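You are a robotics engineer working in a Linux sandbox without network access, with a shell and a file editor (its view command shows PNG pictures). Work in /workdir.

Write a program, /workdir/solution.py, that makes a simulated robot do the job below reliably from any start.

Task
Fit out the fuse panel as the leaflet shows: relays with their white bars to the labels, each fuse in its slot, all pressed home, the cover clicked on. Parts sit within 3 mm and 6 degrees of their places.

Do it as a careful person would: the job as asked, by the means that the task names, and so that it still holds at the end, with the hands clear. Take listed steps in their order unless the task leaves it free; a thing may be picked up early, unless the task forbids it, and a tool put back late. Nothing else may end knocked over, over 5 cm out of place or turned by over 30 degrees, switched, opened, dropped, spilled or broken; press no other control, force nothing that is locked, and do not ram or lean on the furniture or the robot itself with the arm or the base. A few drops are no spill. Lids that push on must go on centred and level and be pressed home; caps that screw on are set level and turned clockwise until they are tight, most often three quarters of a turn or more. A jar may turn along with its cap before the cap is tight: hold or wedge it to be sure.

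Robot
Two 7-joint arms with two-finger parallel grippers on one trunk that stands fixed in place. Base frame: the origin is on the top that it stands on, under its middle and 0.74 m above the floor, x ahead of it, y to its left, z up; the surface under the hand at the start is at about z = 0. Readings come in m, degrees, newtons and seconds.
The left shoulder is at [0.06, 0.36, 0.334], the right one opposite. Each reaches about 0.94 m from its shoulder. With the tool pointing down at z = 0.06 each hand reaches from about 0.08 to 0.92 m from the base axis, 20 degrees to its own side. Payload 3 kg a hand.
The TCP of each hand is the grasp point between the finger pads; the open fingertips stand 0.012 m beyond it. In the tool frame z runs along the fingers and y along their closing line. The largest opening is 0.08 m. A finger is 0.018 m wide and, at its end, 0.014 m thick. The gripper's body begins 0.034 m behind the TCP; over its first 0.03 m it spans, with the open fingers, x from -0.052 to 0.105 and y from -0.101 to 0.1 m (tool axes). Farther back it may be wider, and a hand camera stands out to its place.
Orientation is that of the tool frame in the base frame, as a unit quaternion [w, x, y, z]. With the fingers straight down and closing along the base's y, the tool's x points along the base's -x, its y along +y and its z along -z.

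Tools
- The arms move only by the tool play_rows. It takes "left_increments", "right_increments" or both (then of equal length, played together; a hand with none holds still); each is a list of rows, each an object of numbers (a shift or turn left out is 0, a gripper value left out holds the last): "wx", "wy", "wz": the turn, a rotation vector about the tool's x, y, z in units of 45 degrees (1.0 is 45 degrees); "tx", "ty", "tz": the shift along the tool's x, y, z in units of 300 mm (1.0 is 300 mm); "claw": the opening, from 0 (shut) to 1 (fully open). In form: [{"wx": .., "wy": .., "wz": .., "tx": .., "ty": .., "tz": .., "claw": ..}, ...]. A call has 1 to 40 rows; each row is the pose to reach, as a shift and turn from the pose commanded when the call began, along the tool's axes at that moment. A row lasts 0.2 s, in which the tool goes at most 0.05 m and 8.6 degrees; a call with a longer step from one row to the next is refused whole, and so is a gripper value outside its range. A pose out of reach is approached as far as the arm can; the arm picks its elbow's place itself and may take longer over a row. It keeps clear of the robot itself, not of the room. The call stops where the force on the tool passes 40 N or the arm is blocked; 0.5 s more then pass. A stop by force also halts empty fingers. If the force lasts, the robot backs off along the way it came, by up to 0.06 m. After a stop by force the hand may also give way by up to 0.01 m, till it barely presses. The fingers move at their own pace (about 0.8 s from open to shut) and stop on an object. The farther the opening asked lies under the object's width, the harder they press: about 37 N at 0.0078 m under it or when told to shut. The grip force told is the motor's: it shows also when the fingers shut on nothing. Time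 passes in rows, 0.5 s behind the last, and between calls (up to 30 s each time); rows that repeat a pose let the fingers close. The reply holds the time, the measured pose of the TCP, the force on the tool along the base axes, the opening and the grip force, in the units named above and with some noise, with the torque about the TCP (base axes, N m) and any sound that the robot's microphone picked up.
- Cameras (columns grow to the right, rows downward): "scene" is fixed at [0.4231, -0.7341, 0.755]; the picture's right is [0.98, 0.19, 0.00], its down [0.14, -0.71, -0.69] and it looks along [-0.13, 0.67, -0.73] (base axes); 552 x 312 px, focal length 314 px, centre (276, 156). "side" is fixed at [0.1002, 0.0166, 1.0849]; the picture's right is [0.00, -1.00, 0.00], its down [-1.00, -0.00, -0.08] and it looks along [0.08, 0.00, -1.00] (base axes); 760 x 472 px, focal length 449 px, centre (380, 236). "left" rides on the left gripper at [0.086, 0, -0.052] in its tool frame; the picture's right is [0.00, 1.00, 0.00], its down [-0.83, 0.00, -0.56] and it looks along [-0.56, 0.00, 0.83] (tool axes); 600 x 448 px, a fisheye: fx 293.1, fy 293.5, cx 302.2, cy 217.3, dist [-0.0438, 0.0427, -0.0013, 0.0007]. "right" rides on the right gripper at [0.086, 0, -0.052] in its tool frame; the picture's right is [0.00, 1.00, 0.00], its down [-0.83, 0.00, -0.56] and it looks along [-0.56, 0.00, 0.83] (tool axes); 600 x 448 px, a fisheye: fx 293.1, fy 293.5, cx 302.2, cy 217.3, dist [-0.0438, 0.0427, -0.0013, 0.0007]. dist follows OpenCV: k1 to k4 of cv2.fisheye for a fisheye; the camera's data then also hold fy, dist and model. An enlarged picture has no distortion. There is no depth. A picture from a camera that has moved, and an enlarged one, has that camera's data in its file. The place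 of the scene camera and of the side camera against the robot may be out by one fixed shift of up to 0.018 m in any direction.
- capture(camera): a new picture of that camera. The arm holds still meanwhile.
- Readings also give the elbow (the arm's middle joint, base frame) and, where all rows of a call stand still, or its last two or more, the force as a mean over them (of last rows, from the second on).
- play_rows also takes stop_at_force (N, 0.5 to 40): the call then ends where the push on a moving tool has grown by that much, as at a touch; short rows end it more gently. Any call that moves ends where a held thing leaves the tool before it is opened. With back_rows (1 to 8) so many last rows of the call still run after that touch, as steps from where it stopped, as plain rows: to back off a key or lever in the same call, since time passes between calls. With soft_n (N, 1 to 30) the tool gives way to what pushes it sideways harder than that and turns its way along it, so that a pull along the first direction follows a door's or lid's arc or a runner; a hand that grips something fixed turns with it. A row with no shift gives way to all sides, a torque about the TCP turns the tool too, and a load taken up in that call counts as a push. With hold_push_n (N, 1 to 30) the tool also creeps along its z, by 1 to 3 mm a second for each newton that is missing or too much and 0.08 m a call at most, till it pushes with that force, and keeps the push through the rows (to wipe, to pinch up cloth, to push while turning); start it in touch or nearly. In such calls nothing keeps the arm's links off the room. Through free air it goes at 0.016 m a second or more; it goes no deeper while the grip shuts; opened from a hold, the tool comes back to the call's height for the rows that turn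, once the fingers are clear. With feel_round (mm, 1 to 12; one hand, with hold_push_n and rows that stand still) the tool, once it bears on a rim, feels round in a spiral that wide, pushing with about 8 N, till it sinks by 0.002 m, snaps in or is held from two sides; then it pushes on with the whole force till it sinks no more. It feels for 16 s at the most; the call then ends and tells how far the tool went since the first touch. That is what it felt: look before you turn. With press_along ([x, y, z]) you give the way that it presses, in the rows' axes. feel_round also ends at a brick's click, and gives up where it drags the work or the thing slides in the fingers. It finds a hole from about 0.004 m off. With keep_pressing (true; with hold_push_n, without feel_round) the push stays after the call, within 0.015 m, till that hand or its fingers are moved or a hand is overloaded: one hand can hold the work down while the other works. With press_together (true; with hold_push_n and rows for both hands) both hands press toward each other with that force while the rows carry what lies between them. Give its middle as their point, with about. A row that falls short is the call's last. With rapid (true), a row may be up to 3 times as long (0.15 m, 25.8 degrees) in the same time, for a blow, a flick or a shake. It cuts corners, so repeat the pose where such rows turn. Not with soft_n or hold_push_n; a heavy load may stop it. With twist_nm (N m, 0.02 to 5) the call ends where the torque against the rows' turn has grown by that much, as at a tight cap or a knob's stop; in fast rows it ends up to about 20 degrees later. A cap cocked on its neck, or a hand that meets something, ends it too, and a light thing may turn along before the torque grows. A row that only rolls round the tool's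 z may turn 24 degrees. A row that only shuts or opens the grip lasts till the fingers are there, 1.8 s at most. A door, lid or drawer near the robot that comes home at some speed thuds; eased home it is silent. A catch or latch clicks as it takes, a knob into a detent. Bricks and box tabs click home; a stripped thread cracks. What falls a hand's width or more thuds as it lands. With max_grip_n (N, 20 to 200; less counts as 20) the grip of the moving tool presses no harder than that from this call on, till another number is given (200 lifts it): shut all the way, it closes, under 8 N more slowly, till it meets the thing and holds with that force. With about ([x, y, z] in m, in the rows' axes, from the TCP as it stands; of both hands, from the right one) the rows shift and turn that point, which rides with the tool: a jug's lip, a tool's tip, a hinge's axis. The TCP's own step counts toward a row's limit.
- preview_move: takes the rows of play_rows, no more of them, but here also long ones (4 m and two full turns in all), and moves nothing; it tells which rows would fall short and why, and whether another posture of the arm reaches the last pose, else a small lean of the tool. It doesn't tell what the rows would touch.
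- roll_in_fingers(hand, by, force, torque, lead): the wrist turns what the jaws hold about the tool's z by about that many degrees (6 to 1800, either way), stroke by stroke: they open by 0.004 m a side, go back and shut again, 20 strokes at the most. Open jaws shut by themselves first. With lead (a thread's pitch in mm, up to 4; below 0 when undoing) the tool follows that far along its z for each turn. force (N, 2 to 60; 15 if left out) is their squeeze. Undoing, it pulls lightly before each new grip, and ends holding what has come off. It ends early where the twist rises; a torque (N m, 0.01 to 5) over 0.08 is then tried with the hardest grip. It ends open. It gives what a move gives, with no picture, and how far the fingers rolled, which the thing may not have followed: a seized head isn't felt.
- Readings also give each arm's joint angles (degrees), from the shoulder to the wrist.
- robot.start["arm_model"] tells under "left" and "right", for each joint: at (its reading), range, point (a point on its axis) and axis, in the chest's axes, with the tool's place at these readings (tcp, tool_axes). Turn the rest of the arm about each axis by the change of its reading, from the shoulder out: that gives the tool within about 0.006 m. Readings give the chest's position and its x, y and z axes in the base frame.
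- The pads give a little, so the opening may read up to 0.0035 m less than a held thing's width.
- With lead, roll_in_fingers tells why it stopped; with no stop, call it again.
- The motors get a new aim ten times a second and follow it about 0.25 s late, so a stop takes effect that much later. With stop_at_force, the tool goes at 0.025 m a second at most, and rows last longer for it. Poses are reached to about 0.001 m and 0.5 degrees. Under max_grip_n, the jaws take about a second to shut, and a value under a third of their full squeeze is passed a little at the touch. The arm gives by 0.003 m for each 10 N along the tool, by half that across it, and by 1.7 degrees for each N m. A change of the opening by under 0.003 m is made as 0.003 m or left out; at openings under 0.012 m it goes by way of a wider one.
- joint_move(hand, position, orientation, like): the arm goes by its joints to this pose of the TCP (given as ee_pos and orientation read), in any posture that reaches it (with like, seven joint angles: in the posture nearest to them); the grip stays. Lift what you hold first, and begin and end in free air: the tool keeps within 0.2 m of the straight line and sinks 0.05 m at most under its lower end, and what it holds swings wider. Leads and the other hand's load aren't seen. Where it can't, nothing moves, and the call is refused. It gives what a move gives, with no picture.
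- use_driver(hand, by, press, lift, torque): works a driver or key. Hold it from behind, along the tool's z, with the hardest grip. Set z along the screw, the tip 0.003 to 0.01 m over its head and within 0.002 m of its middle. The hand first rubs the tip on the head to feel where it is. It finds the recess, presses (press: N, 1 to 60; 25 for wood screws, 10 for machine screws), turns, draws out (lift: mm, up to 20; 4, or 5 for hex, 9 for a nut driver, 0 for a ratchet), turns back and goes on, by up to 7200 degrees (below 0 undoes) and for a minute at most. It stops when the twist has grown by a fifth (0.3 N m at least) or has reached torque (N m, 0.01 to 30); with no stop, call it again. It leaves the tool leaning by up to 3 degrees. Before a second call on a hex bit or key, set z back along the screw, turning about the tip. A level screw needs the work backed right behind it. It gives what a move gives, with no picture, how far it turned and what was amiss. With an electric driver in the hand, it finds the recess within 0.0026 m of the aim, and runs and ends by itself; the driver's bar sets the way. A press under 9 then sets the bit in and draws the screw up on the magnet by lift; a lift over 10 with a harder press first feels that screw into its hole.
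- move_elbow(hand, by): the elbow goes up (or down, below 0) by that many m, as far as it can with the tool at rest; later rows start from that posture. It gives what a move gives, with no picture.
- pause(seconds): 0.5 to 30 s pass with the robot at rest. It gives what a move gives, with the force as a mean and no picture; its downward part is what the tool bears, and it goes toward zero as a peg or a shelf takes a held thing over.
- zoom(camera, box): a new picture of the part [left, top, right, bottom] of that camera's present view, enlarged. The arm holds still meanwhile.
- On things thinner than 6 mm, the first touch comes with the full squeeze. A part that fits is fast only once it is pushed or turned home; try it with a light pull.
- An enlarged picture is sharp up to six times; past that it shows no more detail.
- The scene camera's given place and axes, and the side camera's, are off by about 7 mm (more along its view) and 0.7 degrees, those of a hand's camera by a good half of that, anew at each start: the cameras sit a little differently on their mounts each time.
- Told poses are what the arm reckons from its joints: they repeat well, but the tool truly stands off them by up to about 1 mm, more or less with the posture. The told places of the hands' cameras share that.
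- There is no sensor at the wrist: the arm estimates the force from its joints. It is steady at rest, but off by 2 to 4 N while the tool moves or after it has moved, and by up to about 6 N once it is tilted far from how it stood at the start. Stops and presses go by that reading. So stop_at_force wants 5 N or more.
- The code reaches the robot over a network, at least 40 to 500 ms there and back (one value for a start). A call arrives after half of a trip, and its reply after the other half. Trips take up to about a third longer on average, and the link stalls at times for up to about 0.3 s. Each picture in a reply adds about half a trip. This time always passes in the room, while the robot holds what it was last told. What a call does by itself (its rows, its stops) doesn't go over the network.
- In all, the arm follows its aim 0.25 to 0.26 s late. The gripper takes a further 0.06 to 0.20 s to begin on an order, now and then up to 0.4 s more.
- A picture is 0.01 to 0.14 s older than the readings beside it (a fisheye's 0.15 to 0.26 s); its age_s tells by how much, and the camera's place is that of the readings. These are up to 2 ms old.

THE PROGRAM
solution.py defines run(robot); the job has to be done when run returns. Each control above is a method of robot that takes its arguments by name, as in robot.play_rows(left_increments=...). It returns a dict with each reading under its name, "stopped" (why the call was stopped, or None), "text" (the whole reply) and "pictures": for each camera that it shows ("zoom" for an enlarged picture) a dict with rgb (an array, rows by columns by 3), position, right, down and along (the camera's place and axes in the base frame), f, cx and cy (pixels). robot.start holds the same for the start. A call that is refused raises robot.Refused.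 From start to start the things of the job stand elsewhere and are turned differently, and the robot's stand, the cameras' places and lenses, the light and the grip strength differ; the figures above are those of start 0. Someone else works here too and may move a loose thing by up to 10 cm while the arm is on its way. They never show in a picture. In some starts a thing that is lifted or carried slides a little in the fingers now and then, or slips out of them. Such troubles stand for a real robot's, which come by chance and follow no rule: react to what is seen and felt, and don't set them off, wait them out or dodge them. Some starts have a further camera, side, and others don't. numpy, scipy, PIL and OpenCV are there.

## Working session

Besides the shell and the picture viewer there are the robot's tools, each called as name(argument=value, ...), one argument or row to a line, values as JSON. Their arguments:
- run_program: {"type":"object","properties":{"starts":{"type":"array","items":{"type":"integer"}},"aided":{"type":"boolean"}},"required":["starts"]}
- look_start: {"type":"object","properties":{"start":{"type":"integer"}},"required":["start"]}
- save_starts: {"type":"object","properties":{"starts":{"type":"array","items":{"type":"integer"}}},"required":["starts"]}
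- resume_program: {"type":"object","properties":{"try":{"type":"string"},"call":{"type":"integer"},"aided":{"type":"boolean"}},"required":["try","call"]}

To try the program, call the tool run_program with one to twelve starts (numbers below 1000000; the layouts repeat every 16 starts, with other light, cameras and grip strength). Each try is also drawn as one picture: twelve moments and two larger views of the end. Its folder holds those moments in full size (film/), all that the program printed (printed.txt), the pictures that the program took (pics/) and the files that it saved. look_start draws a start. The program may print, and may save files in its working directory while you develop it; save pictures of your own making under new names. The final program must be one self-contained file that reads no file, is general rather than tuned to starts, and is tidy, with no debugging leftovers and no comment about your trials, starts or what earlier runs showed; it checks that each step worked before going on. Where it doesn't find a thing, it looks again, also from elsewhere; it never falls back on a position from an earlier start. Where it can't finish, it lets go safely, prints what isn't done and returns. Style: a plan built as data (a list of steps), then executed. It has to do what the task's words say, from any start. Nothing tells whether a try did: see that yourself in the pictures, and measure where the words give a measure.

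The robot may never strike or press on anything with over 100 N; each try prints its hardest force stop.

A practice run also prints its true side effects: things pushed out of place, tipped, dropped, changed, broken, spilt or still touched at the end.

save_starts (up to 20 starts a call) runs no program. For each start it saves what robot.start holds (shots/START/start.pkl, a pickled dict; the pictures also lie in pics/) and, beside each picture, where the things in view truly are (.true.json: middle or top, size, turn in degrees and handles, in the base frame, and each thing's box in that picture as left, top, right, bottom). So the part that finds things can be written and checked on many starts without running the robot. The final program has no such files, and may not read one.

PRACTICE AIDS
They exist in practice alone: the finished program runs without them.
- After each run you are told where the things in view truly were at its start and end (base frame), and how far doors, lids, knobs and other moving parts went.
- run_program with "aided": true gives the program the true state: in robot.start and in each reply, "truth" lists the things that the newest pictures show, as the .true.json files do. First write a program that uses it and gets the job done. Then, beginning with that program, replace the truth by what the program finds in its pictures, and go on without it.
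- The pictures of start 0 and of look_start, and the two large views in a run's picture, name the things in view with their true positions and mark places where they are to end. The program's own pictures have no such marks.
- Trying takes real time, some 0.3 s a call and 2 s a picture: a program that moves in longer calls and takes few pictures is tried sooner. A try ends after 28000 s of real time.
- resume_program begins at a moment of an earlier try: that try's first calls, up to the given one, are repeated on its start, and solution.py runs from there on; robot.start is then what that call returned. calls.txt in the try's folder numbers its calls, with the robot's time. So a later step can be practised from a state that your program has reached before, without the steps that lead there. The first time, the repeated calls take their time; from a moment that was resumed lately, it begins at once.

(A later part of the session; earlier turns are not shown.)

```bash
cd /workdir && ls && wc -l src/* solution.py && diff -rq src src_042; ls dev
```

```text
dev
pics
runs
shots
solution.py
src
src_013
src_024
src_026
src_028
src_030
src_032
src_037
src_040
src_041
src_042
start0
v
    31 src/00_head.py
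   122 src/10_geom.py
   126 src/20_robot.py
   196 src/30_see.py
   153 src/35_things.py
   130 src/37_chart.py
   270 src/40_rig.py
   122 src/45_grasp.py
   398 src/50_scene.py
   703 src/60_job.py
  2303 solution.py
  4554 total
__pycache__
ba0.py
build.py
col2.pkl
collect.py
covers.pkl
data.py
dbg.py
e_back.py
e_drag.py
e_pinch.py
e_prev.py
e_push.py
e_ref.py
e_rel.py
e_y.py
ed.py
fake.py
final.py
fix.pkl
he0.pkl
layouts.py
lib.py
lint.py
logs.py
mkresume.py
obs.pkl
overviews.pkl
parts.pkl
prevq.pkl
prevr.pkl
replay.py
sheet.py
shuffle.py
sol.py
t_12.py
t_12b.py
t_12c.py
t_12d.py
t_a.py
t_back.py
t_cal.py
t_calls.py
t_chart.py
t_chart2.py
t_col2.py
t_col3.py
t_col4.py
t_cov.py
t_cov2.py
t_cov3.py
t_cramp.py
t_dim.py
t_dim2.py
t_drags.py
t_edge.py
t_f2.py
t_falls.py
t_g.py
t_g2.py
t_g3.py
t_g4.py
t_g5.py
t_g6.py
t_g7.py
t_give.py
t_h2.py
t_hand.py
t_hand2.py
t_id.py
t_leaf.py
t_legs.py
t_legs2.py
t_ov.py
t_panel.py
t_part.py
t_pinch.py
t_pinch2.py
t_pinch3.py
t_prev.py
t_prev2.py
t_prev3.py
t_push.py
t_rake.py
t_ref.py
t_ref2.py
t_ref3.py
t_ref4.py
t_rel.py
t_solid.py
t_survey.py
t_w.py
trouble.py
view_old.txt
world.py
```

```bash
cd /workdir && cat src/60*
```

```text
# ---------------------------------------------------------------- doing the job

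HOLDER_SPOTS = [(x * MM, y * MM, 0) for y in (0, 56, -56) for x in (12, -55)]
HANDLE_GRIPS = [(cost, tool_down((0, 0, tip_drop(tilt) + 1.8 * MM), yaw, tilt)) for yaw in (0, 180)
                for cost, tilt in ((0, 15), (0.15, 0), (0.3, 30), (0.5, -15), (1, 45), (1, -25))]
COVER_SEATS = [COVER_SEAT @ turn("z", yaw) for yaw in (90, -90)]
COVER_BALLS = np.array([(x, y, -21, 26) for x in np.linspace(-82, 82, 5) for y in (-40, 0, 40)]) * MM
PART_BALLS = np.array([[0, 0, -5, 25]]) * MM
NUDGES = np.array([(0, 0, 0), (0, 0, 0), (0, 1, 0), (0, -1, 0), (1, 0, 0), (-1, 0, 0)]) * 0.8 * MM
HOVER, OVER_PANEL = 0.095, 0.075
TOUCH, PUSHES = 7, (17, 24, 30, 36)
HARD = 3

# What a hand holds (a part, or None for the cover), its pose in the tool frame, and how it is held.
Hold = namedtuple("Hold", "hand part pose way")
ANYHOW, BY_SIDE, BY_HEAD = range(3)


def cheapest(ways):
    """The way with the least cost, which is its first item; None if there is no possible one."""
    return min((way for way in ways if np.isfinite(way[0])), key=lambda way: way[0], default=None)


class Job:
    """The steps of the job. Each may be called again after it has raised Trouble."""

    def __init__(self, robot):
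        self.scene = Scene(robot)
        self.rig = self.scene.rig
        self.hold, self.troubles_with_hold = None, 0
        self.meeting = None
        self.cover_clicked = False

    # ---- looking round

    def draw_back(self):
        for hand in HANDS:
            x, _, z = self.rig.aim[hand][:3, 3]
            self.rig.slide(hand, raised(self.rig.aim[hand], max(0.36 - z, 0)), 0.045)
            self.rig.slide(hand, shift(min(0.42 - x, 0)) @ self.rig.aim[hand], 0.045)

    def survey(self):
        self.scene.survey()
        self.scene.find_parts(self.scene.survey_views, 12)

    # ---- holding

    def take_hold(self, hold):
        """Note what is held, so that the arm's ways leave room for it."""
        self.hold = hold
        self.rig.load = {hand: np.zeros((0, 4)) for hand in HANDS}
        if hold is not None:
            self.rig.load[hold.hand] = placed_balls(hold.pose, PART_BALLS if hold.part else COVER_BALLS)

    def drop_hold(self):
        """Note that the hand is empty, and where its load was last."""
        self.scene.lost_at = self.rig.pose(self.hold.hand) @ self.hold.pose
        self.take_hold(None)

    def check_hold(self):
        hand, part, _, _ = self.hold
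        if self.rig.opening(hand) < 4 * MM:
            self.drop_hold()
            raise Trouble(f"{part or 'the cover'} is not in the {hand} hand")

    def measure_hold(self):
        hand, part, held, _ = self.hold
        self.check_hold()
        self.take_hold(self.hold._replace(pose=self.scene.part_in_hand(hand, part.kind, held)))
        return self.hold.pose

    def carry(self, poses):
        self.check_hold()
        try:
            self.rig.travel(self.hold.hand, poses)
        finally:
            self.check_hold()

    def let_go(self):
        self.rig.grip(self.hold.hand, self.rig.opening(self.hold.hand) + 9 * MM)
        self.drop_hold()

    def effort_down(self, hand, tool, height=HOVER):
        return self.rig.effort(hand, [raised(tool, height), tool])

    def take(self, hand, tool, part, pose, way):
        """From above, grip the thing that rests at `pose`, and lift it."""
        rig, scene = self.rig, self.scene
        try:
            rig.slide(hand, raised(tool, max(0.066 - tool[2, 3] + FINGERTIP, 0.02)), 0.02)
            rig.slide(hand, tool, 0.005, hold=1, stop_at_force=TOUCH)
            if norm(rig.pose(hand)[:3, 3] - tool[:3, 3]) > 2.5 * MM:
                raise Trouble(f"the fingers were stopped short of {part or 'the cover'}")
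            rig.grip(hand, 0)
            DEBUG("picked", None, (hand, rig.opening(hand)))
            held = inv(rig.pose(hand)) @ pose
            if part is None:
                scene.cover = None
            else:
                scene.loose.remove(part)
                across = apply(held, part.kind.corners)[:, 1]
                held = shift(y=-(across.max() + across.min()) / 2) @ held
            self.take_hold(Hold(hand, part, held, way))
            self.troubles_with_hold = 0
        finally:
            rig.slide(hand, raised(tool, HOVER), 0.014)
        self.check_hold()

    # ---- choosing a hand and a grasp

    def seats(self, kind, slot, held):
        """The tool's poses that have a part, held at `held`, home in its slot."""
        return [self.scene.panel @ slot @ kind.seat @ way @ inv(held) for way in kind.turns]

    def best_seat(self, hand, kind, slot, held):
        """The cost and index of the easiest of those poses; the camera should look over empty slots."""
        costs = []
        for tool in self.seats(kind, slot, held):
            behind = apply(tool, [23 * MM, 0, 13 * MM])
            taken = any(norm(part.pose[:3, 3] - behind) < 10 * MM for part in self.scene.seated)
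            costs.append(self.effort_down(hand, tool, OVER_PANEL) + 0.4 * taken)
        return min(costs), int(np.argmin(costs))

    def ways_to_pass(self, part, slot):
        """The costs, hands and grasps that easily take a part straight to the other hand."""
        doubt = 1.5 * MM * sum(part.setbacks.values())
        for grasp in grasps(part, grown(self.scene.boxes(part), doubt), True)[:1]:
            held = inv(head_grasp(inv(grasp.tool) @ part.pose, 90 * part.pinched))
            seating = {hand: self.best_seat(OTHER[hand], part.kind, slot, held)[0] for hand in HANDS}
            for hand in HANDS:
                taking = grasp.cost + part.setbacks[hand, BY_SIDE] + self.effort_down(hand, grasp.tool)
                if grasp.cost < 1.2 and taking < 2.5 and seating[hand] <= min(seating.values()) + 1.2:
                    yield taking + seating[hand], part, hand, grasp

    def way_to_lift(self, part, more_boxes=()):
        """The cost, hand and grasp for taking a part up anyhow."""
        ways, tried = [], []
        doubt = MM * sum(part.setbacks[hand, ANYHOW] for hand in HANDS)
        boxes = [*self.scene.boxes(part), *more_boxes]
        for grasp in grasps(part, grown(boxes, min(doubt, 1.4 * MM)), False) or grasps(part, boxes, False):
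            if len(tried) > 14 or any(grasp.cost > way[0] for way in ways):
                break
            if not any(np.allclose(grasp.tool[:3, :3], other, atol=0.01) for other in tried):
                tried.append(grasp.tool[:3, :3])
                ways += [(grasp.cost + self.effort_down(hand, grasp.tool) + part.setbacks[hand, ANYHOW], hand, grasp)
                         for hand in HANDS]
        return cheapest(ways)

    def lifting_cost(self, part, more_boxes=()):
        way = self.way_to_lift(part, more_boxes)
        return np.inf if way is None else way[0]

    def way_to_drag(self, part):
        """The cost, hand, tool's pose, opening and shift for drawing a part away, with that of lifting it there."""
        boxes, start = self.scene.boxes(part), part.pose
        floor = apply(start, part.kind.corners)[:, 2].min()
        starts = [(cost + self.rig.effort(hand, [backed(tool, HOVER), tool]), cost, hand, tool, opening)
                  for cost, tool, opening in touches(part, boxes) for hand in HANDS]
        ways = []
        for pull in pulls(part, boxes):
            part.pose = shift(*pull) @ start
            lifting = min(self.lifting_cost(part), 9 - 20 * norm(pull)) + 5 * norm(pull)
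            part.pose = start
            for least, cost, hand, tool, opening in sorted(starts, key=lambda way: way[0])[:16]:
                path = [backed(tool, HOVER), tool, shift(*pull) @ tool, shift(*pull) @ backed(tool, HOVER)]
                tools = np.vstack([np.linspace(a, b, 12) for a, b in zip(path, path[1:])])
                if all(lifting + least < way[0] for way in ways) and clearance(tools, opening, boxes, floor).min() > MM:
                    ways.append((lifting + cost + self.rig.effort(hand, path), hand, tool, opening, pull))
        return cheapest(ways)

    # ---- picking up and laying down

    def hover(self, part, hand, above, tool, opening):
        """Go above a pose of the tool at a part, and look again; gives the pose that fits what is seen."""
        rig, scene = self.rig, self.scene
        rig.travel(hand, [above, tool])
        rig.grip(hand, opening)
        in_part = inv(part.pose) @ tool
        if not scene.look_again(hand, part):
            scene.forget(part)
            raise Trouble(f"{part} isn't where it was")
        tool, floor = part.pose @ in_part, apply(part.pose, part.kind.corners)[:, 2].min()
        for other in scene.loose:
            if other is not part and clearance(tool[None], opening, other.boxes(), floor)[0] < 5 * MM:
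                scene.look_again(hand, other)
        if clearance(tool[None], opening, scene.boxes(part), floor)[0] < 0:
            raise Trouble(f"{part} lies nearer to its neighbours than it seemed")
        return tool

    def pick(self, part, hand, grasp, way):
        part.setbacks[hand, way] += 1
        tool = self.hover(part, hand, raised(grasp.tool, HOVER), grasp.tool, grasp.opening)
        self.take(hand, tool, part, part.pose, way)
        part.setbacks[hand, way] -= 1

    def drag(self, part, hand, tool, opening, pull):
        """Feel for a part's top, and draw it along with the fingertips pressed on it."""
        rig = self.rig
        part.drags += 1
        tool = self.hover(part, hand, backed(tool, HOVER), tool, opening)
        deepest = raised(tool, -np.ptp(apply(part.pose, corners(part.kind.body))[:, 2]) / 2)
        rig.slide(hand, backed(raised(tool, 4 * MM), 0.03), 0.02)
        if not rig.slide(hand, raised(tool, 4 * MM), 0.005, stop_at_force=TOUCH)["stopped"]:
            rig.slide(hand, deepest, 0.0015, stop_at_force=TOUCH)
        top, place = rig.pose(hand)[2, 3], part.pose[:3, 3]
        DEBUG("felt", None, (rig.force(hand), top - tool[2, 3], top - deepest[2, 3]))
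        if top > deepest[2, 3] + 2 * MM:
            rig.slide(hand, raised(rig.aim[hand], top - 2.5 * MM - rig.aim[hand][2, 3]), 0.001, hold=2)
            DEBUG("drag", None, (rig.force(hand), rig.pose(hand)[2, 3] - tool[2, 3]))
            rig.slide(hand, shift(*pull) @ rig.aim[hand], 0.004, hold=1, stop_at_force=3 * TOUCH)
            DEBUG("drag", None, (rig.force(hand), rig.pose(hand)[:3, 3] - tool[:3, 3]))
            place = place + pull
        rig.slide(hand, backed(rig.aim[hand], HOVER), 0.014)
        try:
            self.find_again(part, place, hand)
        except Trouble:
            rig.unreached[hand].append(tool)
            raise

    def find_again(self, part, place, hand):
        """List a part anew that this hand has left at that place."""
        scene = self.scene
        scene.loose = [other for other in scene.loose if other is not part]
        found = scene.identify(self.rig.look(hand, place, 0.045), place, [part.kind], 14 * MM)
        if found is None:
            scene.lost_at = shift(*place)
            raise Trouble(f"{part} isn't seen where it was left")
        part.pose, part.setbacks = found.pose, Counter()
        scene.loose.append(part)

    def poses_to_lay_a_part(self):
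        """The tool's poses that have the held part lying on a free spot of the holder, the best first."""
        hand, part, held, _ = self.hold
        opening = self.rig.opening(hand) + 9 * MM
        spots = [spot for spot in apply(self.scene.holder, HOLDER_SPOTS)
                 if all(norm(other.pose[:2, 3] - spot[:2]) > 0.052 for other in self.scene.loose)]
        for (_, tilt), spot, yaw in itertools.product(laying_tilts(part.kind, held)[:12], spots,
                                                      (90 * SIDE[hand], -90 * SIDE[hand], 180)):
            R = tool_down((0, 0, 0), 0, tilt) @ rotation_of(held)
            tool = part.kind.resting(spot, HOLDER_TOP, spun(R, yaw - heading(-R[:3, 2]))) @ inv(held)
            tool = raised(tool, max(0.3 * MM, HOLDER_TOP + MM - apply(tool, finger_points(opening))[:, 2].min()))
            if clearance(tool[None], opening, self.scene.boxes(), HOLDER_TOP)[0] > 3 * MM:
                yield tool

    def poses_to_lay_the_cover(self):
        """The tool's poses that have the cover on the holder or, while parts need that, in the open nearby."""
        scene, (hand, _, held, _) = self.scene, self.hold
        if len(scene.seated) == len(FITTINGS):
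            return [raised(scene.holder, COVER_TOP - MM) @ turn("z", yaw) @ inv(held) for yaw in (90, -90, 0, 180)]
        below = levelled(self.rig.pose(hand) @ held, COVER_TOP - MM)
        spots = [shift(*step) @ below for step in grid(0.15, 0.03)]
        spots = [T for T in spots if T[0, 3] > 0.12 and abs(T[1, 3] - scene.panel[1, 3]) < 0.45]
        rooms = [(box_gap(scene.boxes(), placed_balls(T, COVER_BALLS)[None])[0], T) for T in spots]
        return [T @ inv(held) for room, T in sorted(rooms, key=lambda pair: -pair[0]) if room > 0.01]

    def lay_down(self):
        """Lay down what is held: a part on its side, the cover on its rim."""
        rig = self.rig
        hand, part, held, _ = self.hold
        tools = self.poses_to_lay_a_part() if part else self.poses_to_lay_the_cover()
        tool = next((tool for tool in tools if self.effort_down(hand, tool) < 2), None)
        if tool is None:
            raise Trouble(f"there is no room to lay down {part or 'the cover'}")
        self.carry([raised(tool, HOVER), tool])
        try:
            rig.slide(hand, raised(tool, 0.025), 0.02)
            rig.slide(hand, tool, 0.003, hold=1, stop_at_force=TOUCH)
            self.check_hold()
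            self.let_go()
        finally:
            rig.slide(hand, raised(tool, HOVER), 0.02)
        if part:
            self.find_again(part, (tool @ held)[:3, 3], hand)
            part.clear_of_panel = True

    def free(self, part):
        """Lay a part on the holder.

        Where that is hard, a neighbour goes there or the part is drawn into the open; at worst the cover makes way.
        """
        way = self.way_to_lift(part)
        if way is None or way[0] > HARD:
            for other in self.scene.loose:
                close = other is not part and norm(other.pose[:3, 3] - part.pose[:3, 3]) < 0.06
                other_way = close and self.way_to_lift(other)
                if other_way and other_way[0] <= HARD:
                    part, way = other, other_way
                    break
            else:
                dragging = self.way_to_drag(part)
                if dragging and (way is None or dragging[0] + 1 + 2 * part.drags < way[0]):
                    DEBUG("restage", None, ("the DRA " + str(part)[4:], dragging[1], dragging[0], dragging[4], way and way[0], dragging[3]))
                    return self.drag(part, *dragging[1:])
        if way is not None:
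            DEBUG("restage", None, (str(part), way[1], way[0], way[2].cost))
            self.pick(part, *way[1:], ANYHOW)
< truncated lines 297-403 >
...ttle past where its load enters, `travel` above home.

        Gives the aim for home, making up for what the arm falls short, or None if the load doesn't enter.
        """
        rig, above = self.rig, raised(home, travel + 3 * MM)
        rig.slide(hand, above, 0.006, hold=2)
        self.check_hold()
        off = (above - rig.pose(hand))[:2, 3]
        if not alike(above, rig.pose(hand), 4 * MM, 3):
            raise Trouble(f"the {hand} arm falls short of its place over the panel")
        if norm(off) > 0.25 * MM:
            home = shift(*off) @ home
            rig.slide(hand, shift(*off) @ above, hold=2)
        rig.slide(hand, raised(home, travel - 5.5 * MM), 0.002, hold=2)
        self.check_hold()
        depth = home[2, 3] + travel - rig.pose(hand)[2, 3]
        DEBUG("entry", None, (off, depth, rig.force(hand), rig.read["stopped"]))
        return home if depth > 2.2 * MM else None

    def push(self, hand, home):
        """Push ever harder, by aiming below `home`, until a snap is heard; then ease off. Tells whether it was.

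        The arm gives upward and outward, the more the further it reaches. A side load would jam the part,
        so the aim also moves toward the shoulder, and away from any side load that is left.
        """
        rig, snaps = self.rig, self.rig.snaps
        inward, aside = FOOT_PLACES[HANDS.index(hand)] - home[:2, 3], np.zeros(2)
        for force in PUSHES:
            beyond = force * (0.2 + 0.68 * inward @ inward) * MM
            aim = shift(*aside + 0.45 * inward * (beyond + 2 * MM), -beyond) @ home
            stopped = rig.slide(hand, aim, 2 * MM, hold=3)["stopped"]
            DEBUG("push", None, (rig.force(hand), rig.pose(hand)[2, 3] - home[2, 3], rig.snaps - snaps, stopped))
            if stopped or rig.snaps > snaps:
                break
            aside += 0.2 * MM * rig.force(hand)[:2]
        rig.slide(hand, raised(home, rig.pose(hand)[2, 3] - home[2, 3]), 0.004)
        return rig.snaps > snaps

    def wedge(self, hand, goal):
        """Aim ever further below `goal` until the tool has come down to it; then ease off."""
        rig = self.rig
        for beyond in np.arange(2, 9) * MM:
            if rig.slide(hand, raised(goal, -beyond), MM, hold=2)["stopped"] or rig.pose(hand)[2, 3] < goal[2, 3]:
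                break
        DEBUG("wedge", None, (beyond, rig.force(hand), rig.pose(hand)[2, 3] - goal[2, 3]))
        rig.slide(hand, raised(goal, MM), 2 * MM, hold=1)

    def press_on(self, top, low_enough):
        """Press with shut fingers on a top that will have this pose when home, till they are `low_enough` above it.

        Tells whether it snapped, and how far above that pose the fingers came to rest.
        """
        rig, snaps = self.rig, self.rig.snaps
        ways = [(cost, tool_down(raised(top, tip_drop(tilt))[:3, 3], heading(top[:3, 1]) + yaw + more, tilt))
                for cost, yaw, tilt in ((0, 0, 0), (0.5, 90, 0), (1, 0, 20), (1, 0, -20)) for more in (0, 180)]
        way = cheapest((cost + self.effort_down(hand, tool, 0.06), hand, tool) for cost, tool in ways for hand in HANDS)
        if way is None:
            raise Trouble("no hand can press there")
        _, hand, home = way
        rig.travel(hand, [raised(home, 0.06), home])
        rig.grip(hand, 0)
        rig.slide(hand, raised(home, 15 * MM), 0.015)
        rig.slide(hand, raised(home, 4 * MM), 0.003)
        if not self.push(hand, home) and rig.pose(hand)[2, 3] > home[2, 3] + low_enough:
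            self.push(hand, home)
        height = rig.pose(hand)[2, 3] - home[2, 3]
        DEBUG("pressed", None, (height, rig.snaps - snaps))
        rig.slide(hand, raised(home, OVER_PANEL), 0.015)
        return rig.snaps > snaps, height

    def line_up(self, slot, way, nudge):
        """Look at the held part and its slot from just above; the tool's pose that will have it home."""
        hand, part, held, _ = self.hold
        kind = part.kind
        self.rig.slide(hand, raised(self.seats(kind, slot, held)[way], kind.travel + 0.024), 0.015, hold=1)
        held = self.measure_hold()
        tool = self.seats(kind, slot, held)[way]
        boxes = placed(self.scene.panel, PANEL_BOXES) + [other.boxes()[0] for other in self.scene.seated]
        lowest = raised(tool, (kind.travel - 4 * MM) * part.pinched)
        if tool[2, 2] > -0.88 or clearance(lowest[None], self.rig.opening(hand) + 5 * MM, boxes, 0)[0] < 0:
            self.take_hold(self.hold._replace(way=ANYHOW))
            raise Trouble(f"{part} has slid too far in the {hand} hand")
        seen = self.scene.slot_seen(hand, slot, placed(held, kind.shape.boxes))
        return shift(*apply(seen @ kind.seat, kind.tips + nudge) - apply(tool @ held, kind.tips)) @ tool

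    def insert(self, slot):
        """Push the part that is held by its head into its slot, and let go. A pinched one is only wedged in."""
        rig, scene = self.rig, self.scene
        hand, part, held, _ = self.hold
        kind, seat, snaps = part.kind, scene.panel @ slot @ part.kind.seat, rig.snaps
        _, way = self.best_seat(hand, kind, slot, held)
        tool = self.seats(kind, slot, held)[way]
        self.carry([raised(tool, OVER_PANEL), tool])
        try:
            homes = (self.enter(hand, self.line_up(slot, way, nudge), kind.travel) for nudge in NUDGES)
            home = next((home for home in homes if home is not None), None)
            if home is None:
                raise Trouble(f"{part} doesn't enter its slot")
            if part.pinched:
                self.wedge(hand, raised(home, kind.travel - 5.4 * MM))
            elif not self.push(hand, home):
                off = inv(seat) @ rig.pose(hand) @ self.measure_hold()
                if norm(off[:2, 3]) > 3.5 * MM or off[2, 3] > kind.travel - 2.5 * MM:
                    raise Trouble(f"{part} didn't go into its slot")
            self.let_go()
        except Trouble:
            if self.hold is not None and self.hold.way == BY_HEAD and self.troubles_with_hold:
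                rig.unreached[hand].append(tool)
            raise
        finally:
            rig.slide(hand, raised(rig.aim[hand], 0.03), 0.01)
            rig.slide(hand, raised(tool, OVER_PANEL), 0.02)
        height = scene.height_in_slot(rig.look(hand, seat[:3, 3], 0.03), kind, slot)
        if height is None and rig.snaps == snaps:
            raise Trouble(f"{part} isn't seen in its slot")
        part.pose, part.home = seat, rig.snaps > snaps and (height is None or height < 3 * MM)
        scene.seated.append(part)
        scene.lost_at = None

    def part_in(self, kind, colour, slot):
        """The part in this slot, if any; one that was lost over it may have dropped in."""
        scene, seat = self.scene, self.scene.panel @ slot @ kind.seat
        part = next((part for part in scene.seated if np.allclose(part.pose, seat)), None)
        if part is None and scene.lost_at is not None and norm((scene.lost_at - seat)[:2, 3]) < 0.02:
            views = scene.close_ups(seat[:3, 3], 0.04, 2)
            if any(scene.height_in_slot(view, kind, slot) is not None for view in views):
                part, scene.lost_at = Part(kind, seat, colour), None
                scene.seated.append(part)
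        return part

    def press_home(self, part):
        """Press on a part that stands in its slot; fingers that sink past its top find the slot empty."""
        snapped, height = self.press_on(part.pose @ shift(z=part.kind.half[2]), 3 * MM)
        if height < -4.5 * MM:
            self.scene.seated.remove(part)
            self.scene.lost_at = part.pose
            raise Trouble(f"{part} has come out of its slot")
        part.home = snapped or height < 3 * MM
        if not part.home:
            raise Trouble(f"{part} doesn't go home")

    def fit(self, kind, colour, slot):
        if self.hold is not None and self.hold.way == ANYHOW:
            self.lay_down()
        if self.hold is None and self.part_in(kind, colour, slot) is None:
            self.clear_the_panel()
            self.fetch(kind, colour, slot)
        if self.hold is not None:
            if self.hold.way == BY_SIDE:
                self.pass_over()
            self.insert(slot)
        part = self.part_in(kind, colour, slot)
        if not part.home:
            self.press_home(part)

    # ---- the cover

    def cover_seat(self, hand, held):
        """The cost and the cover's pose in the panel's frame for the easier way round."""
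        return min(((self.effort_down(hand, self.scene.panel @ seat @ inv(held), OVER_PANEL), seat)
                    for seat in COVER_SEATS), key=lambda way: way[0])

    def take_the_cover(self, most):
        """Take the cover by its handle; gives the cost of putting it on from that grip, which counts up to `most`."""
        rig, scene = self.rig, self.scene
        scene.locate_the_cover()
        ways = []
        for hand, (cost, grip) in itertools.product(HANDS, HANDLE_GRIPS):
            tool = scene.cover @ grip
            if clearance(tool[None], 0.04, scene.boxes(COVER_BOXES), 0)[0] > 5 * MM:
                seating = self.cover_seat(hand, inv(grip))[0]
                ways.append((cost + self.effort_down(hand, tool) + min(seating, most), seating, hand, grip))
        if cheapest(ways) is None:
            raise Trouble("the cover can't be taken")
        _, seating, hand, grip = cheapest(ways)
        DEBUG("direct", None, ("the cov er", hand, cheapest(ways)[0], np.degrees(np.arcsin(grip[2, 0])), seating))
        rig.travel(hand, [raised(scene.cover @ grip, HOVER), scene.cover @ grip])
        rig.grip(hand, 2 * HANDLE[1][1] + 20 * MM)
        scene.lost_at, scene.cover = scene.cover, scene.cover_near(rig.look(hand), scene.cover)
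        if scene.cover is None or not alike(scene.cover, scene.lost_at, 0.02, 12):
            raise Trouble("the cover isn't where it was")
        self.take(hand, scene.cover @ grip, None, scene.cover, ANYHOW)
        return seating

    def fetch_the_cover(self):
        """Take the cover; by way of the holder where no hand can both take it and put it on."""
        if self.take_the_cover(HARD) > HARD:
            self.lay_down()
            self.take_the_cover(np.inf)

    def line_up_the_cover(self, seat, height, nudge):
        """Look at the held cover and the panel from this height; the tool's pose that will have it home."""
        hand, _, held, _ = self.hold
        self.rig.slide(hand, raised(self.scene.panel @ seat @ inv(held), height), 0.01, hold=2)
        self.check_hold()
        held, panel = self.scene.cover_over_panel(hand, held)
        self.take_hold(self.hold._replace(pose=held))
        return levelled(panel @ shift(*1.5 * nudge), panel[2, 3]) @ seat @ inv(held)

    def put_the_cover_on(self):
        rig, snaps = self.rig, self.rig.snaps
        hand, _, held, _ = self.hold
        _, seat = self.cover_seat(hand, held)
        tool = self.scene.panel @ seat @ inv(held)
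        self.carry([raised(tool, OVER_PANEL), tool])
        try:
            self.line_up_the_cover(seat, 0.045, NUDGES[0])
            homes = (self.enter(hand, self.line_up_the_cover(seat, 0.016, nudge), COVER_TRAVEL) for nudge in NUDGES)
            home = next((home for home in homes if home is not None), None)
            if home is None:
                raise Trouble("the cover doesn't go over the panel's edge")
            self.push(hand, home)
            self.let_go()
            self.cover_clicked = rig.snaps > snaps
        except Trouble:
            if self.hold is not None and self.troubles_with_hold:
                rig.unreached[hand].append(tool)
            raise
        finally:
            rig.slide(hand, raised(rig.aim[hand], 0.03), 0.01)
            rig.slide(hand, raised(tool, HOVER), 0.02)

    def cover_is_on(self):
        self.scene.locate_the_cover()
        return any(alike(self.scene.cover, self.scene.panel @ seat, 9 * MM, 3) for seat in COVER_SEATS)

    def close(self):
        if self.hold is None and not self.cover_is_on():
            self.fetch_the_cover()
        if self.hold is not None:
            self.put_the_cover_on()
        if not self.cover_is_on():
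            raise Trouble("the cover doesn't sit on the panel")
        if not self.cover_clicked:
            top = self.scene.panel @ COVER_SEATS[0] @ shift(z=2 * HANDLE[1][2])
            self.cover_clicked, _ = self.press_on(top, -np.inf)
        if not self.cover_clicked:
            self.fetch_the_cover()
            raise Trouble("the cover didn't click")

    # ---- between and after the steps

    def recover(self):
        """After trouble: a thing that has given trouble twice is laid down, to be taken afresh."""
        if self.hold is not None:
            self.rig.call("pause", seconds=0.5)
            self.check_hold()
            self.troubles_with_hold += 1
            self.rig.park(OTHER[self.hold.hand])
            if self.troubles_with_hold > 1:
                self.lay_down()

    def clear_hands(self):
        if not all([self.rig.park(hand) for hand in HANDS]):
            raise Trouble("an arm has no way out")

    def let_go_safely(self):
        """Lay what is held on the holder, or else on what is under it, and take the hands away."""
        if self.hold is not None:
            attempt("lay down", self.lay_down)
        if self.hold is not None:
            hand, above = self.hold.hand, self.rig.aim[self.hold.hand]
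            self.rig.slide(hand, raised(above, FINGERTIP - above[2, 3]), 0.01, stop_at_force=TOUCH)
            self.let_go()
            self.rig.slide(hand, above, 0.02)
        self.clear_hands()


Step = namedtuple("Step", "name action arguments")
PLAN = ([Step("draw the hands back", Job.draw_back, ()),
         Step("find the things", Job.survey, ())]
        + [Step(f"fit the {colour} {kind.name}", Job.fit, (kind, colour, slot)) for kind, colour, slot in FITTINGS]
        + [Step("put the cover on", Job.close, ()),
           Step("clear the hands", Job.clear_hands, ())])
ATTEMPTS = 20


def attempt(name, action, *arguments):
    """Run an action; tells whether it worked. A fit or a search that has nothing to go on counts as trouble too."""
    try:
        action(*arguments)
    except (Trouble, ValueError) as trouble:
        DEBUG("trouble", None, f"{name}: {trouble}" + ("" if isinstance(trouble, Trouble) else __import__("traceback").format_exc()))
        print(f"{name}: {trouble}")
        return False
    return True


def run(robot):
    job = Job(robot)
    for k, step in enumerate(PLAN):
        DEBUG("step", None, step.name, job)
        for _ in range(ATTEMPTS):
            if attempt(step.name, step.action, job, *step.arguments):
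                break
            attempt("recover", job.recover)
        else:
            attempt("let go", job.let_go_safely)
            print("Not done:", "; ".join(left.name for left in PLAN[k:]))
            return
    print("The panel is fitted out and closed.")
```

```bash
cd /workdir && sed -n 290,410p src/60*
```

```text
                dragging = self.way_to_drag(part)
                if dragging and (way is None or dragging[0] + 1 + 2 * part.drags < way[0]):
                    DEBUG("restage", None, ("the DRA " + str(part)[4:], dragging[1], dragging[0], dragging[4], way and way[0], dragging[3]))
                    return self.drag(part, *dragging[1:])
        if way is not None:
            DEBUG("restage", None, (str(part), way[1], way[0], way[2].cost))
            self.pick(part, *way[1:], ANYHOW)
        elif near(placed(self.scene.cover, COVER_BOXES), part.pose[:3, 3], 0.13):
            self.take_the_cover(0)
        else:
            self.scene.forget(part)
            raise Trouble(f"{part} can't be taken")
        self.lay_down()

    def clear_the_panel(self):
        """Move the loose parts that lie on the panel, or that the filled panel would be in the way of."""
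        full = placed(self.scene.panel, FULL_PANEL.boxes)

        def hemmed_in(part):
            if not part.clear_of_panel and near(full, part.pose[:3, 3], 0.13):
                part.clear_of_panel = self.lifting_cost(part, full) <= max(min(self.lifting_cost(part), HARD) + 0.3, 2)
                return not part.clear_of_panel
            return False

        for _ in range(6):
            self.scene.find_all_parts()
            part = next(filter(hemmed_in, self.scene.loose), None)
            if part is None:
                break
            self.free(part)

    def fetch(self, kind, colour, slot):
        """Take up a part so that it can be passed on; to be pinched, if a hand across its width has no room."""
        across = inv(tool_down((0, 0, 13 * MM), 90))
        tight = kind is FUSE and all(self.best_seat(hand, kind, slot, across)[0] > HARD for hand in HANDS)
        for _ in range(5):
            self.scene.find_all_parts()
            parts = [part for part in self.scene.loose if part.kind is kind and part.colour == colour]
            for part in parts:
                part.pinched = tight
            way = cheapest(way for part in parts for way in self.ways_to_pass(part, slot))
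            if way is not None:
                DEBUG("direct", None, (str(way[1]), way[2], way[0], way[3].cost))
                return self.pick(*way[1:], BY_SIDE)
            self.free(min(parts, key=lambda part: sum(part.setbacks.values())))
        raise Trouble(f"no {colour} {kind.name} lies so that it can be passed on")

    # ---- passing from hand to hand

    def meeting_place(self):
        """Where the hands meet: low over the holder if they can, else near it."""
        def cost(place):
            poses = {hand: tool_down(place, 90 * SIDE[hand], -45) for hand in HANDS}
            efforts = [self.rig.effort(hand, [backed(pose, 0.08), pose]) for hand, pose in poses.items()]
            return 2 * norm(place[:2] - [x, y]) + sum(efforts)

        if self.meeting is None:
            x, y = self.scene.holder[:2, 3]
            self.meeting = min((np.array([x + ahead, across, 0.135]) for ahead in (0.02, 0.07)
                                for across in (y, y - 0.05, y + 0.05, y / 2, 0)), key=cost)
        return self.meeting

    def hold_out(self):
        """Offer the held part's head to the other hand; gives that hand's pose in the part's frame."""
        rig = self.rig
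        giver, part, held, _ = self.hold
        meeting = tool_down(self.meeting_place(), -90 * SIDE[giver], -55 if part.pinched else -45)
        offer = meeting @ inv(head_grasp(held)) @ inv(held)
        self.carry([backed(offer, 0.09), offer])
        rig.slide(giver, offer)
        held = self.measure_hold()
        fingers = apply(inv(held), finger_points(rig.opening(giver)))
        beside = np.abs(fingers @ head_grasp(held)[:3, 0]) < 13 * MM
        highest = part.kind.half[2] - 6 * MM
        tips = highest if part.pinched else max([*fingers[beside, 2] + 2.3 * MM, -2 * MM])
        if tips > highest or abs(rig.opening(giver) - 2 * part.kind.half[0]) > 3 * MM:
            self.take_hold(self.hold._replace(way=ANYHOW))
            raise Trouble(f"{part} sits badly in the {giver} hand")
        return head_grasp(held, -90 * SIDE[giver] * part.pinched, tips + FINGERTIP)

    def pass_over(self):
        """The other hand takes the part by its head."""
        rig, grasp = self.rig, self.hold_out()
        giver, part, held, _ = self.hold
        taker, width = OTHER[giver], 2 * part.kind.half[int(part.pinched)]
        tool = rig.pose(giver) @ held @ grasp
        rig.grip(taker, width + 13 * MM)
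        rig.travel(taker, [backed(tool, 0.07), tool], make_room=False)
        try:
            rig.slide(taker, backed(tool, 0.03), 0.02, hold=1)
            self.check_hold()
            pose, roll = self.scene.part_on_offer(taker, part.kind, tool @ inv(grasp))
            grasp = inv(roll) @ grasp
            tool = pose @ grasp
            rig.slide(taker, tool, 0.005, hold=1, stop_at_force=TOUCH)
            self.check_hold()
            if norm(rig.pose(taker)[:3, 3] - tool[:3, 3]) > 2.5 * MM:
                raise Trouble(f"the {taker} hand was stopped short of {part}")
            if abs(rig.grip(taker, 0) - width) > 3 * MM:
                rig.grip(taker, width + 13 * MM)
                raise Trouble(f"the {taker} hand missed {part}")
        except Trouble:
            rig.slide(taker, backed(tool, 0.1), 0.02)
            raise
        DEBUG("took", None, (rig.opening(taker), rig.force(taker), rig.force(giver)))
        rig.grip(giver, rig.opening(giver) + 13 * MM)
        self.take_hold(Hold(taker, part, inv(grasp), BY_HEAD))
        rig.slide(giver, backed(rig.aim[giver], 0.1), 0.02)
        self.check_hold()

    # ---- pressing home

    def enter(self, hand, home, travel):
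        """Line the tool up above `home`, and lower it a little past where its load enters, `travel` above home.

        Gives the aim for home, making up for what the arm falls short, or None if the load doesn't enter.
        """
        rig, above = self.rig, raised(home, travel + 3 * MM)
        rig.slide(hand, above, 0.006, hold=2)
        self.check_hold()
        off = (above - rig.pose(hand))[:2, 3]
```

```bash
cd /workdir && cat src/45* && cat src/00* && cat dev/ed.py dev/build.py
```

```text
# ---------------------------------------------------------------- ways to take a part

Grasp = namedtuple("Grasp", "cost tool opening width")
PASSING_OFFSET = 10.25 * MM
FLOOR_GAP = 1.5 * MM
LAYING_TILTS = range(-45, 46, 3)


def clearance(tools, opening, boxes, floor):
    """How far the hand keeps from the boxes at each of the tool's poses; the fingers may come near the floor."""
    places = tools[:, :3, 3]
    higher = [b for b in near(boxes, places, 0.09) if corners(b)[:, 2].max() > floor + FLOOR_GAP]
    fingers = distance_to(higher, apply(tools, finger_points(opening))).min(1)
    tips = np.reshape([corners(b) for b in higher], (-1, 3))
    tips = tips[norm(tips - places.mean(0)) < 0.09 + norm(np.ptp(places, axis=0))]
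    poking = distance_to(hand_boxes(opening)[1:], apply(inv(tools), tips)).min(1, initial=np.inf)
    middles = apply(tools, PALM_BALLS[:, :3])
    palm = (np.minimum(distance_to(near(boxes, places, 0.25), middles), middles[..., 2]) - PALM_BALLS[:, 3]).min(1)
    return np.min([fingers, poking, palm - 2 * MM, foot_gap(middles, PALM_BALLS[:, 3])], 0)


def tip_drop(tilt):
    """How far the fingers reach below the TCP."""
    return FINGERTIP * np.cos(np.radians(tilt)) + PAD_HALF * np.sin(np.radians(abs(tilt)))


def laying_tilts(kind, held):
    """Tilts of the tool as (how upright the held part is then, tilt), the flattest first."""
    return sorted((round(kind.uprightness(tool_down((0, 0, 0), 0, tilt) @ held)), tilt) for tilt in LAYING_TILTS)


def grasps(part, boxes, to_pass):
    """Grasps across a resting part, never from head to legs, that keep clear of the boxes; the best first.

    To be passed on, a part is taken across its width near the legs, with the camera on their side.
    """
    T, kind = part.pose, part.kind
    if to_pass and kind.uprightness(T) > 10:
        return []
    points = apply(T, kind.corners)
    floor, top = points[:, 2].min(), apply(T, corners(kind.body))[:, 2].max()
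    heights = {max(floor + FLOOR_GAP, top - depth * MM) for depth in ((17,) if to_pass else (17, 9, 5.5))}
    tilts = (0, 12, -12, 25, -25, 38, -38) if not to_pass else (-20,) if part.pinched else (0, -10)
    found = []
    for (closing, along), side in itertools.product(itertools.permutations({0, 1, 2} - {np.abs(T[2, :3]).argmax()}),
                                                    (1, -1)):
        if closing == 2 or to_pass and (along != 2 or side > 0):
            continue
        offsets = [PASSING_OFFSET] if to_pass else np.array([0, -6, 6, -11, 11] if along == 2 else [0, -3, 3]) * MM
        yaw = heading(side * T[:3, along])
        awkward = {tilt: abs(tilt) / 40 + laying_tilts(kind, inv(tool_down((0, 0, 0), yaw, tilt)) @ T)[0][0] / 12
                   for tilt in tilts}
        ways = list(itertools.product(tilts, offsets, heights))
        effort = np.array([awkward[tilt] + (not to_pass) * abs(offset) / 0.02 + (height - min(heights)) / 0.03
                           + (top - height < 6 * MM) * 0.5 for tilt, offset, height in ways])
        for skew in (0,) if to_pass else (0, 15, -15, 30, -30):
            frame = shift(*T[:2, 3]) @ turn("z", yaw + skew)
            across = apply(inv(frame), points)[:, 1]
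            width, middle = np.ptp(across), (across.max() + across.min()) / 2
            tools = np.array([frame @ tool_down((offset, middle, height + tip_drop(tilt)), 0, tilt)
                              for tilt, offset, height in ways])
            for gaps in np.array([(5, 5), (3, 3), (1.5, 5), (5, 1.5), (1.5, 1.5)]) * MM:
                moved = tools @ shift(y=(gaps[0] - gaps[1]) / 2)
                room = clearance(moved, width + gaps.sum(), boxes, floor)
                costs = (effort + (skew / 15) ** 2 + 3 * np.exp(-np.maximum(room, 0) / (1.5 * MM))
                         + 2 * np.exp(-gaps / MM).sum())
                found += [Grasp(costs[k], moved[k], width + gaps.sum(), width) for k in np.flatnonzero(room > 0.8 * MM)]
    return sorted(found, key=lambda grasp: grasp.cost)


def pulls(part, boxes):
    """Level shifts of several lengths along which a resting part can be drawn furthest from the boxes."""
    points = apply(part.pose, part.kind.shape.points[::3])
    walls = [b for b in near(boxes, points, 0.2) if corners(b)[:, 2].max() > points[:, 2].min() + 2 * MM]
    found = []
    for length in (0.025, 0.05, 0.09, 0.14):
        free = []
        for yaw in range(0, 360, 15):
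            pull = turn("z", yaw)[:3, 0] * length
            steps = np.linspace(0, 1, int(length / (3 * MM)))[:, None, None]
            gaps = distance_to(walls, points + steps * pull).min(1)
            if gaps.min() > min(gaps[0], 4 * MM) - MM:
                free.append((gaps[-1], pull))
        found += [pull for _, pull in sorted(free, key=lambda pair: -pair[0])[:6:2]]
    return found


def touches(part, boxes):
    """Ways to press on a resting part's top from all sides, clear of the boxes, as (cost, tool, opening).

    The fingers are shut; where that leaves the hand no room, one finger of the open hand reaches in.
    """
    heights = apply(part.pose, corners(part.kind.body))[:, 2]
    steps = np.array(list(itertools.product((0, -1, 1), repeat=4))) * [5 * MM, 5 * MM, 10, 5]

    def best_near(way, opening, reach):
        """Vary where the fingertip's lowest edge touches (x, y) and the tool's yaw and tilt, in ever finer steps."""
        for scale in (1, 0.5, 0.25):
            ways = way + scale * steps
            tools = np.tile(shift(*part.pose[:2, 3], heights.max()), (len(ways), 1, 1))
            angles = np.insert(ways[:, 2:], 1, 180, axis=1)
            tools[:, :3, :3] = Rotation.from_euler("ZXY", angles, degrees=True).as_matrix()
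            tools[:, :3, 3] = apply(tools, [[0, reach, -FINGERTIP]])[:, 0] + np.pad(ways[:, :2], ((0, 0), (0, 1)))
            tools[:, :3, 3] += tools[:, :3, 0] * PAD_HALF * np.sign(ways[:, 3:])
            rooms, off = clearance(tools, opening, boxes, heights.min()), norm(ways[:, :2])
            costs = np.abs(tools[:, 2, 0]) * 1.5 + off / 0.015 + (opening > 0) + 3 * np.exp(-rooms / (2 * MM))
            k = np.where(off < 8 * MM, costs, np.inf).argmin()
            way = ways[k]
            if abs(rooms[k]) > 10 * MM * scale:
                break
        return [(costs[k], tools[k], opening)] if rooms[k] > MM else []

    for way in itertools.product([0], [0], range(0, 360, 30), range(-30, 46, 15)):
        yield from (best_near(way, 0, 0)
                    or best_near(way, FULL_OPENING, -47 * MM) + best_near(way, FULL_OPENING, 47 * MM))


def head_grasp(held, roll=0, depth=13 * MM):
    """The taker's tool in the frame of a part that the giver holds at `held`; unrolled, the cameras are opposite."""
    return tool_down((0, 0, depth), 90 * round(heading(held[2, :2]) / 90) + roll)


"""Fit out the fuse panel: three relays, eight fuses, then the cover.

The parts lie on their sides. One hand picks a part up across its width and
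passes it to the other, which takes it by the head and presses it home. A part
that lies badly for this is first laid on the wooden holder. Everything is found
with the hand cameras, which are calibrated on the panel's slots.
"""
import colorsys
import itertools
from collections import Counter, namedtuple

import cv2
import numpy as np
from scipy import ndimage
from scipy.optimize import least_squares
from scipy.spatial.transform import Rotation

MM = 0.001
HANDS = ("left", "right")
OTHER = {"left": "right", "right": "left"}
SIDE = {"left": 1, "right": -1}


class Trouble(Exception):
    """A step did not work out."""


class Refusal(Trouble):
    """The robot would not carry out a call."""


def sub(f,a,b):
    import glob
    f=glob.glob(f'/workdir/src/{f}*')[0]; s=open(f).read(); assert s.count(a)==1,(f,a,s.count(a)); open(f,'w').write(s.replace(a,b))
def between(f,a,b,new):
    import glob
    f=glob.glob(f'/workdir/src/{f}*')[0]; s=open(f).read(); i=s.index(a); j=s.index(b,i) if b else len(s); open(f,'w').write(s[:i]+new+s[j:])
import glob,sys,re
def source(upto='99'): return ''.join(open(f).read() for f in sorted(glob.glob('/workdir/src/*.py')) if f.split('/')[-1][:2]<=upto)
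def final(): return ''.join(l for l in source().splitlines(True) if not l.lstrip().startswith('DEBUG('))
if __name__=='__main__':
    open('/workdir/dev/sol.py','w').write(source()); open('/workdir/dev/final.py','w').write(final())
    if len(sys.argv)>1: open('/workdir/solution.py','w').write(final() if sys.argv[1]=='final' else source()+'\n'+open(sys.argv[1]).read())
```

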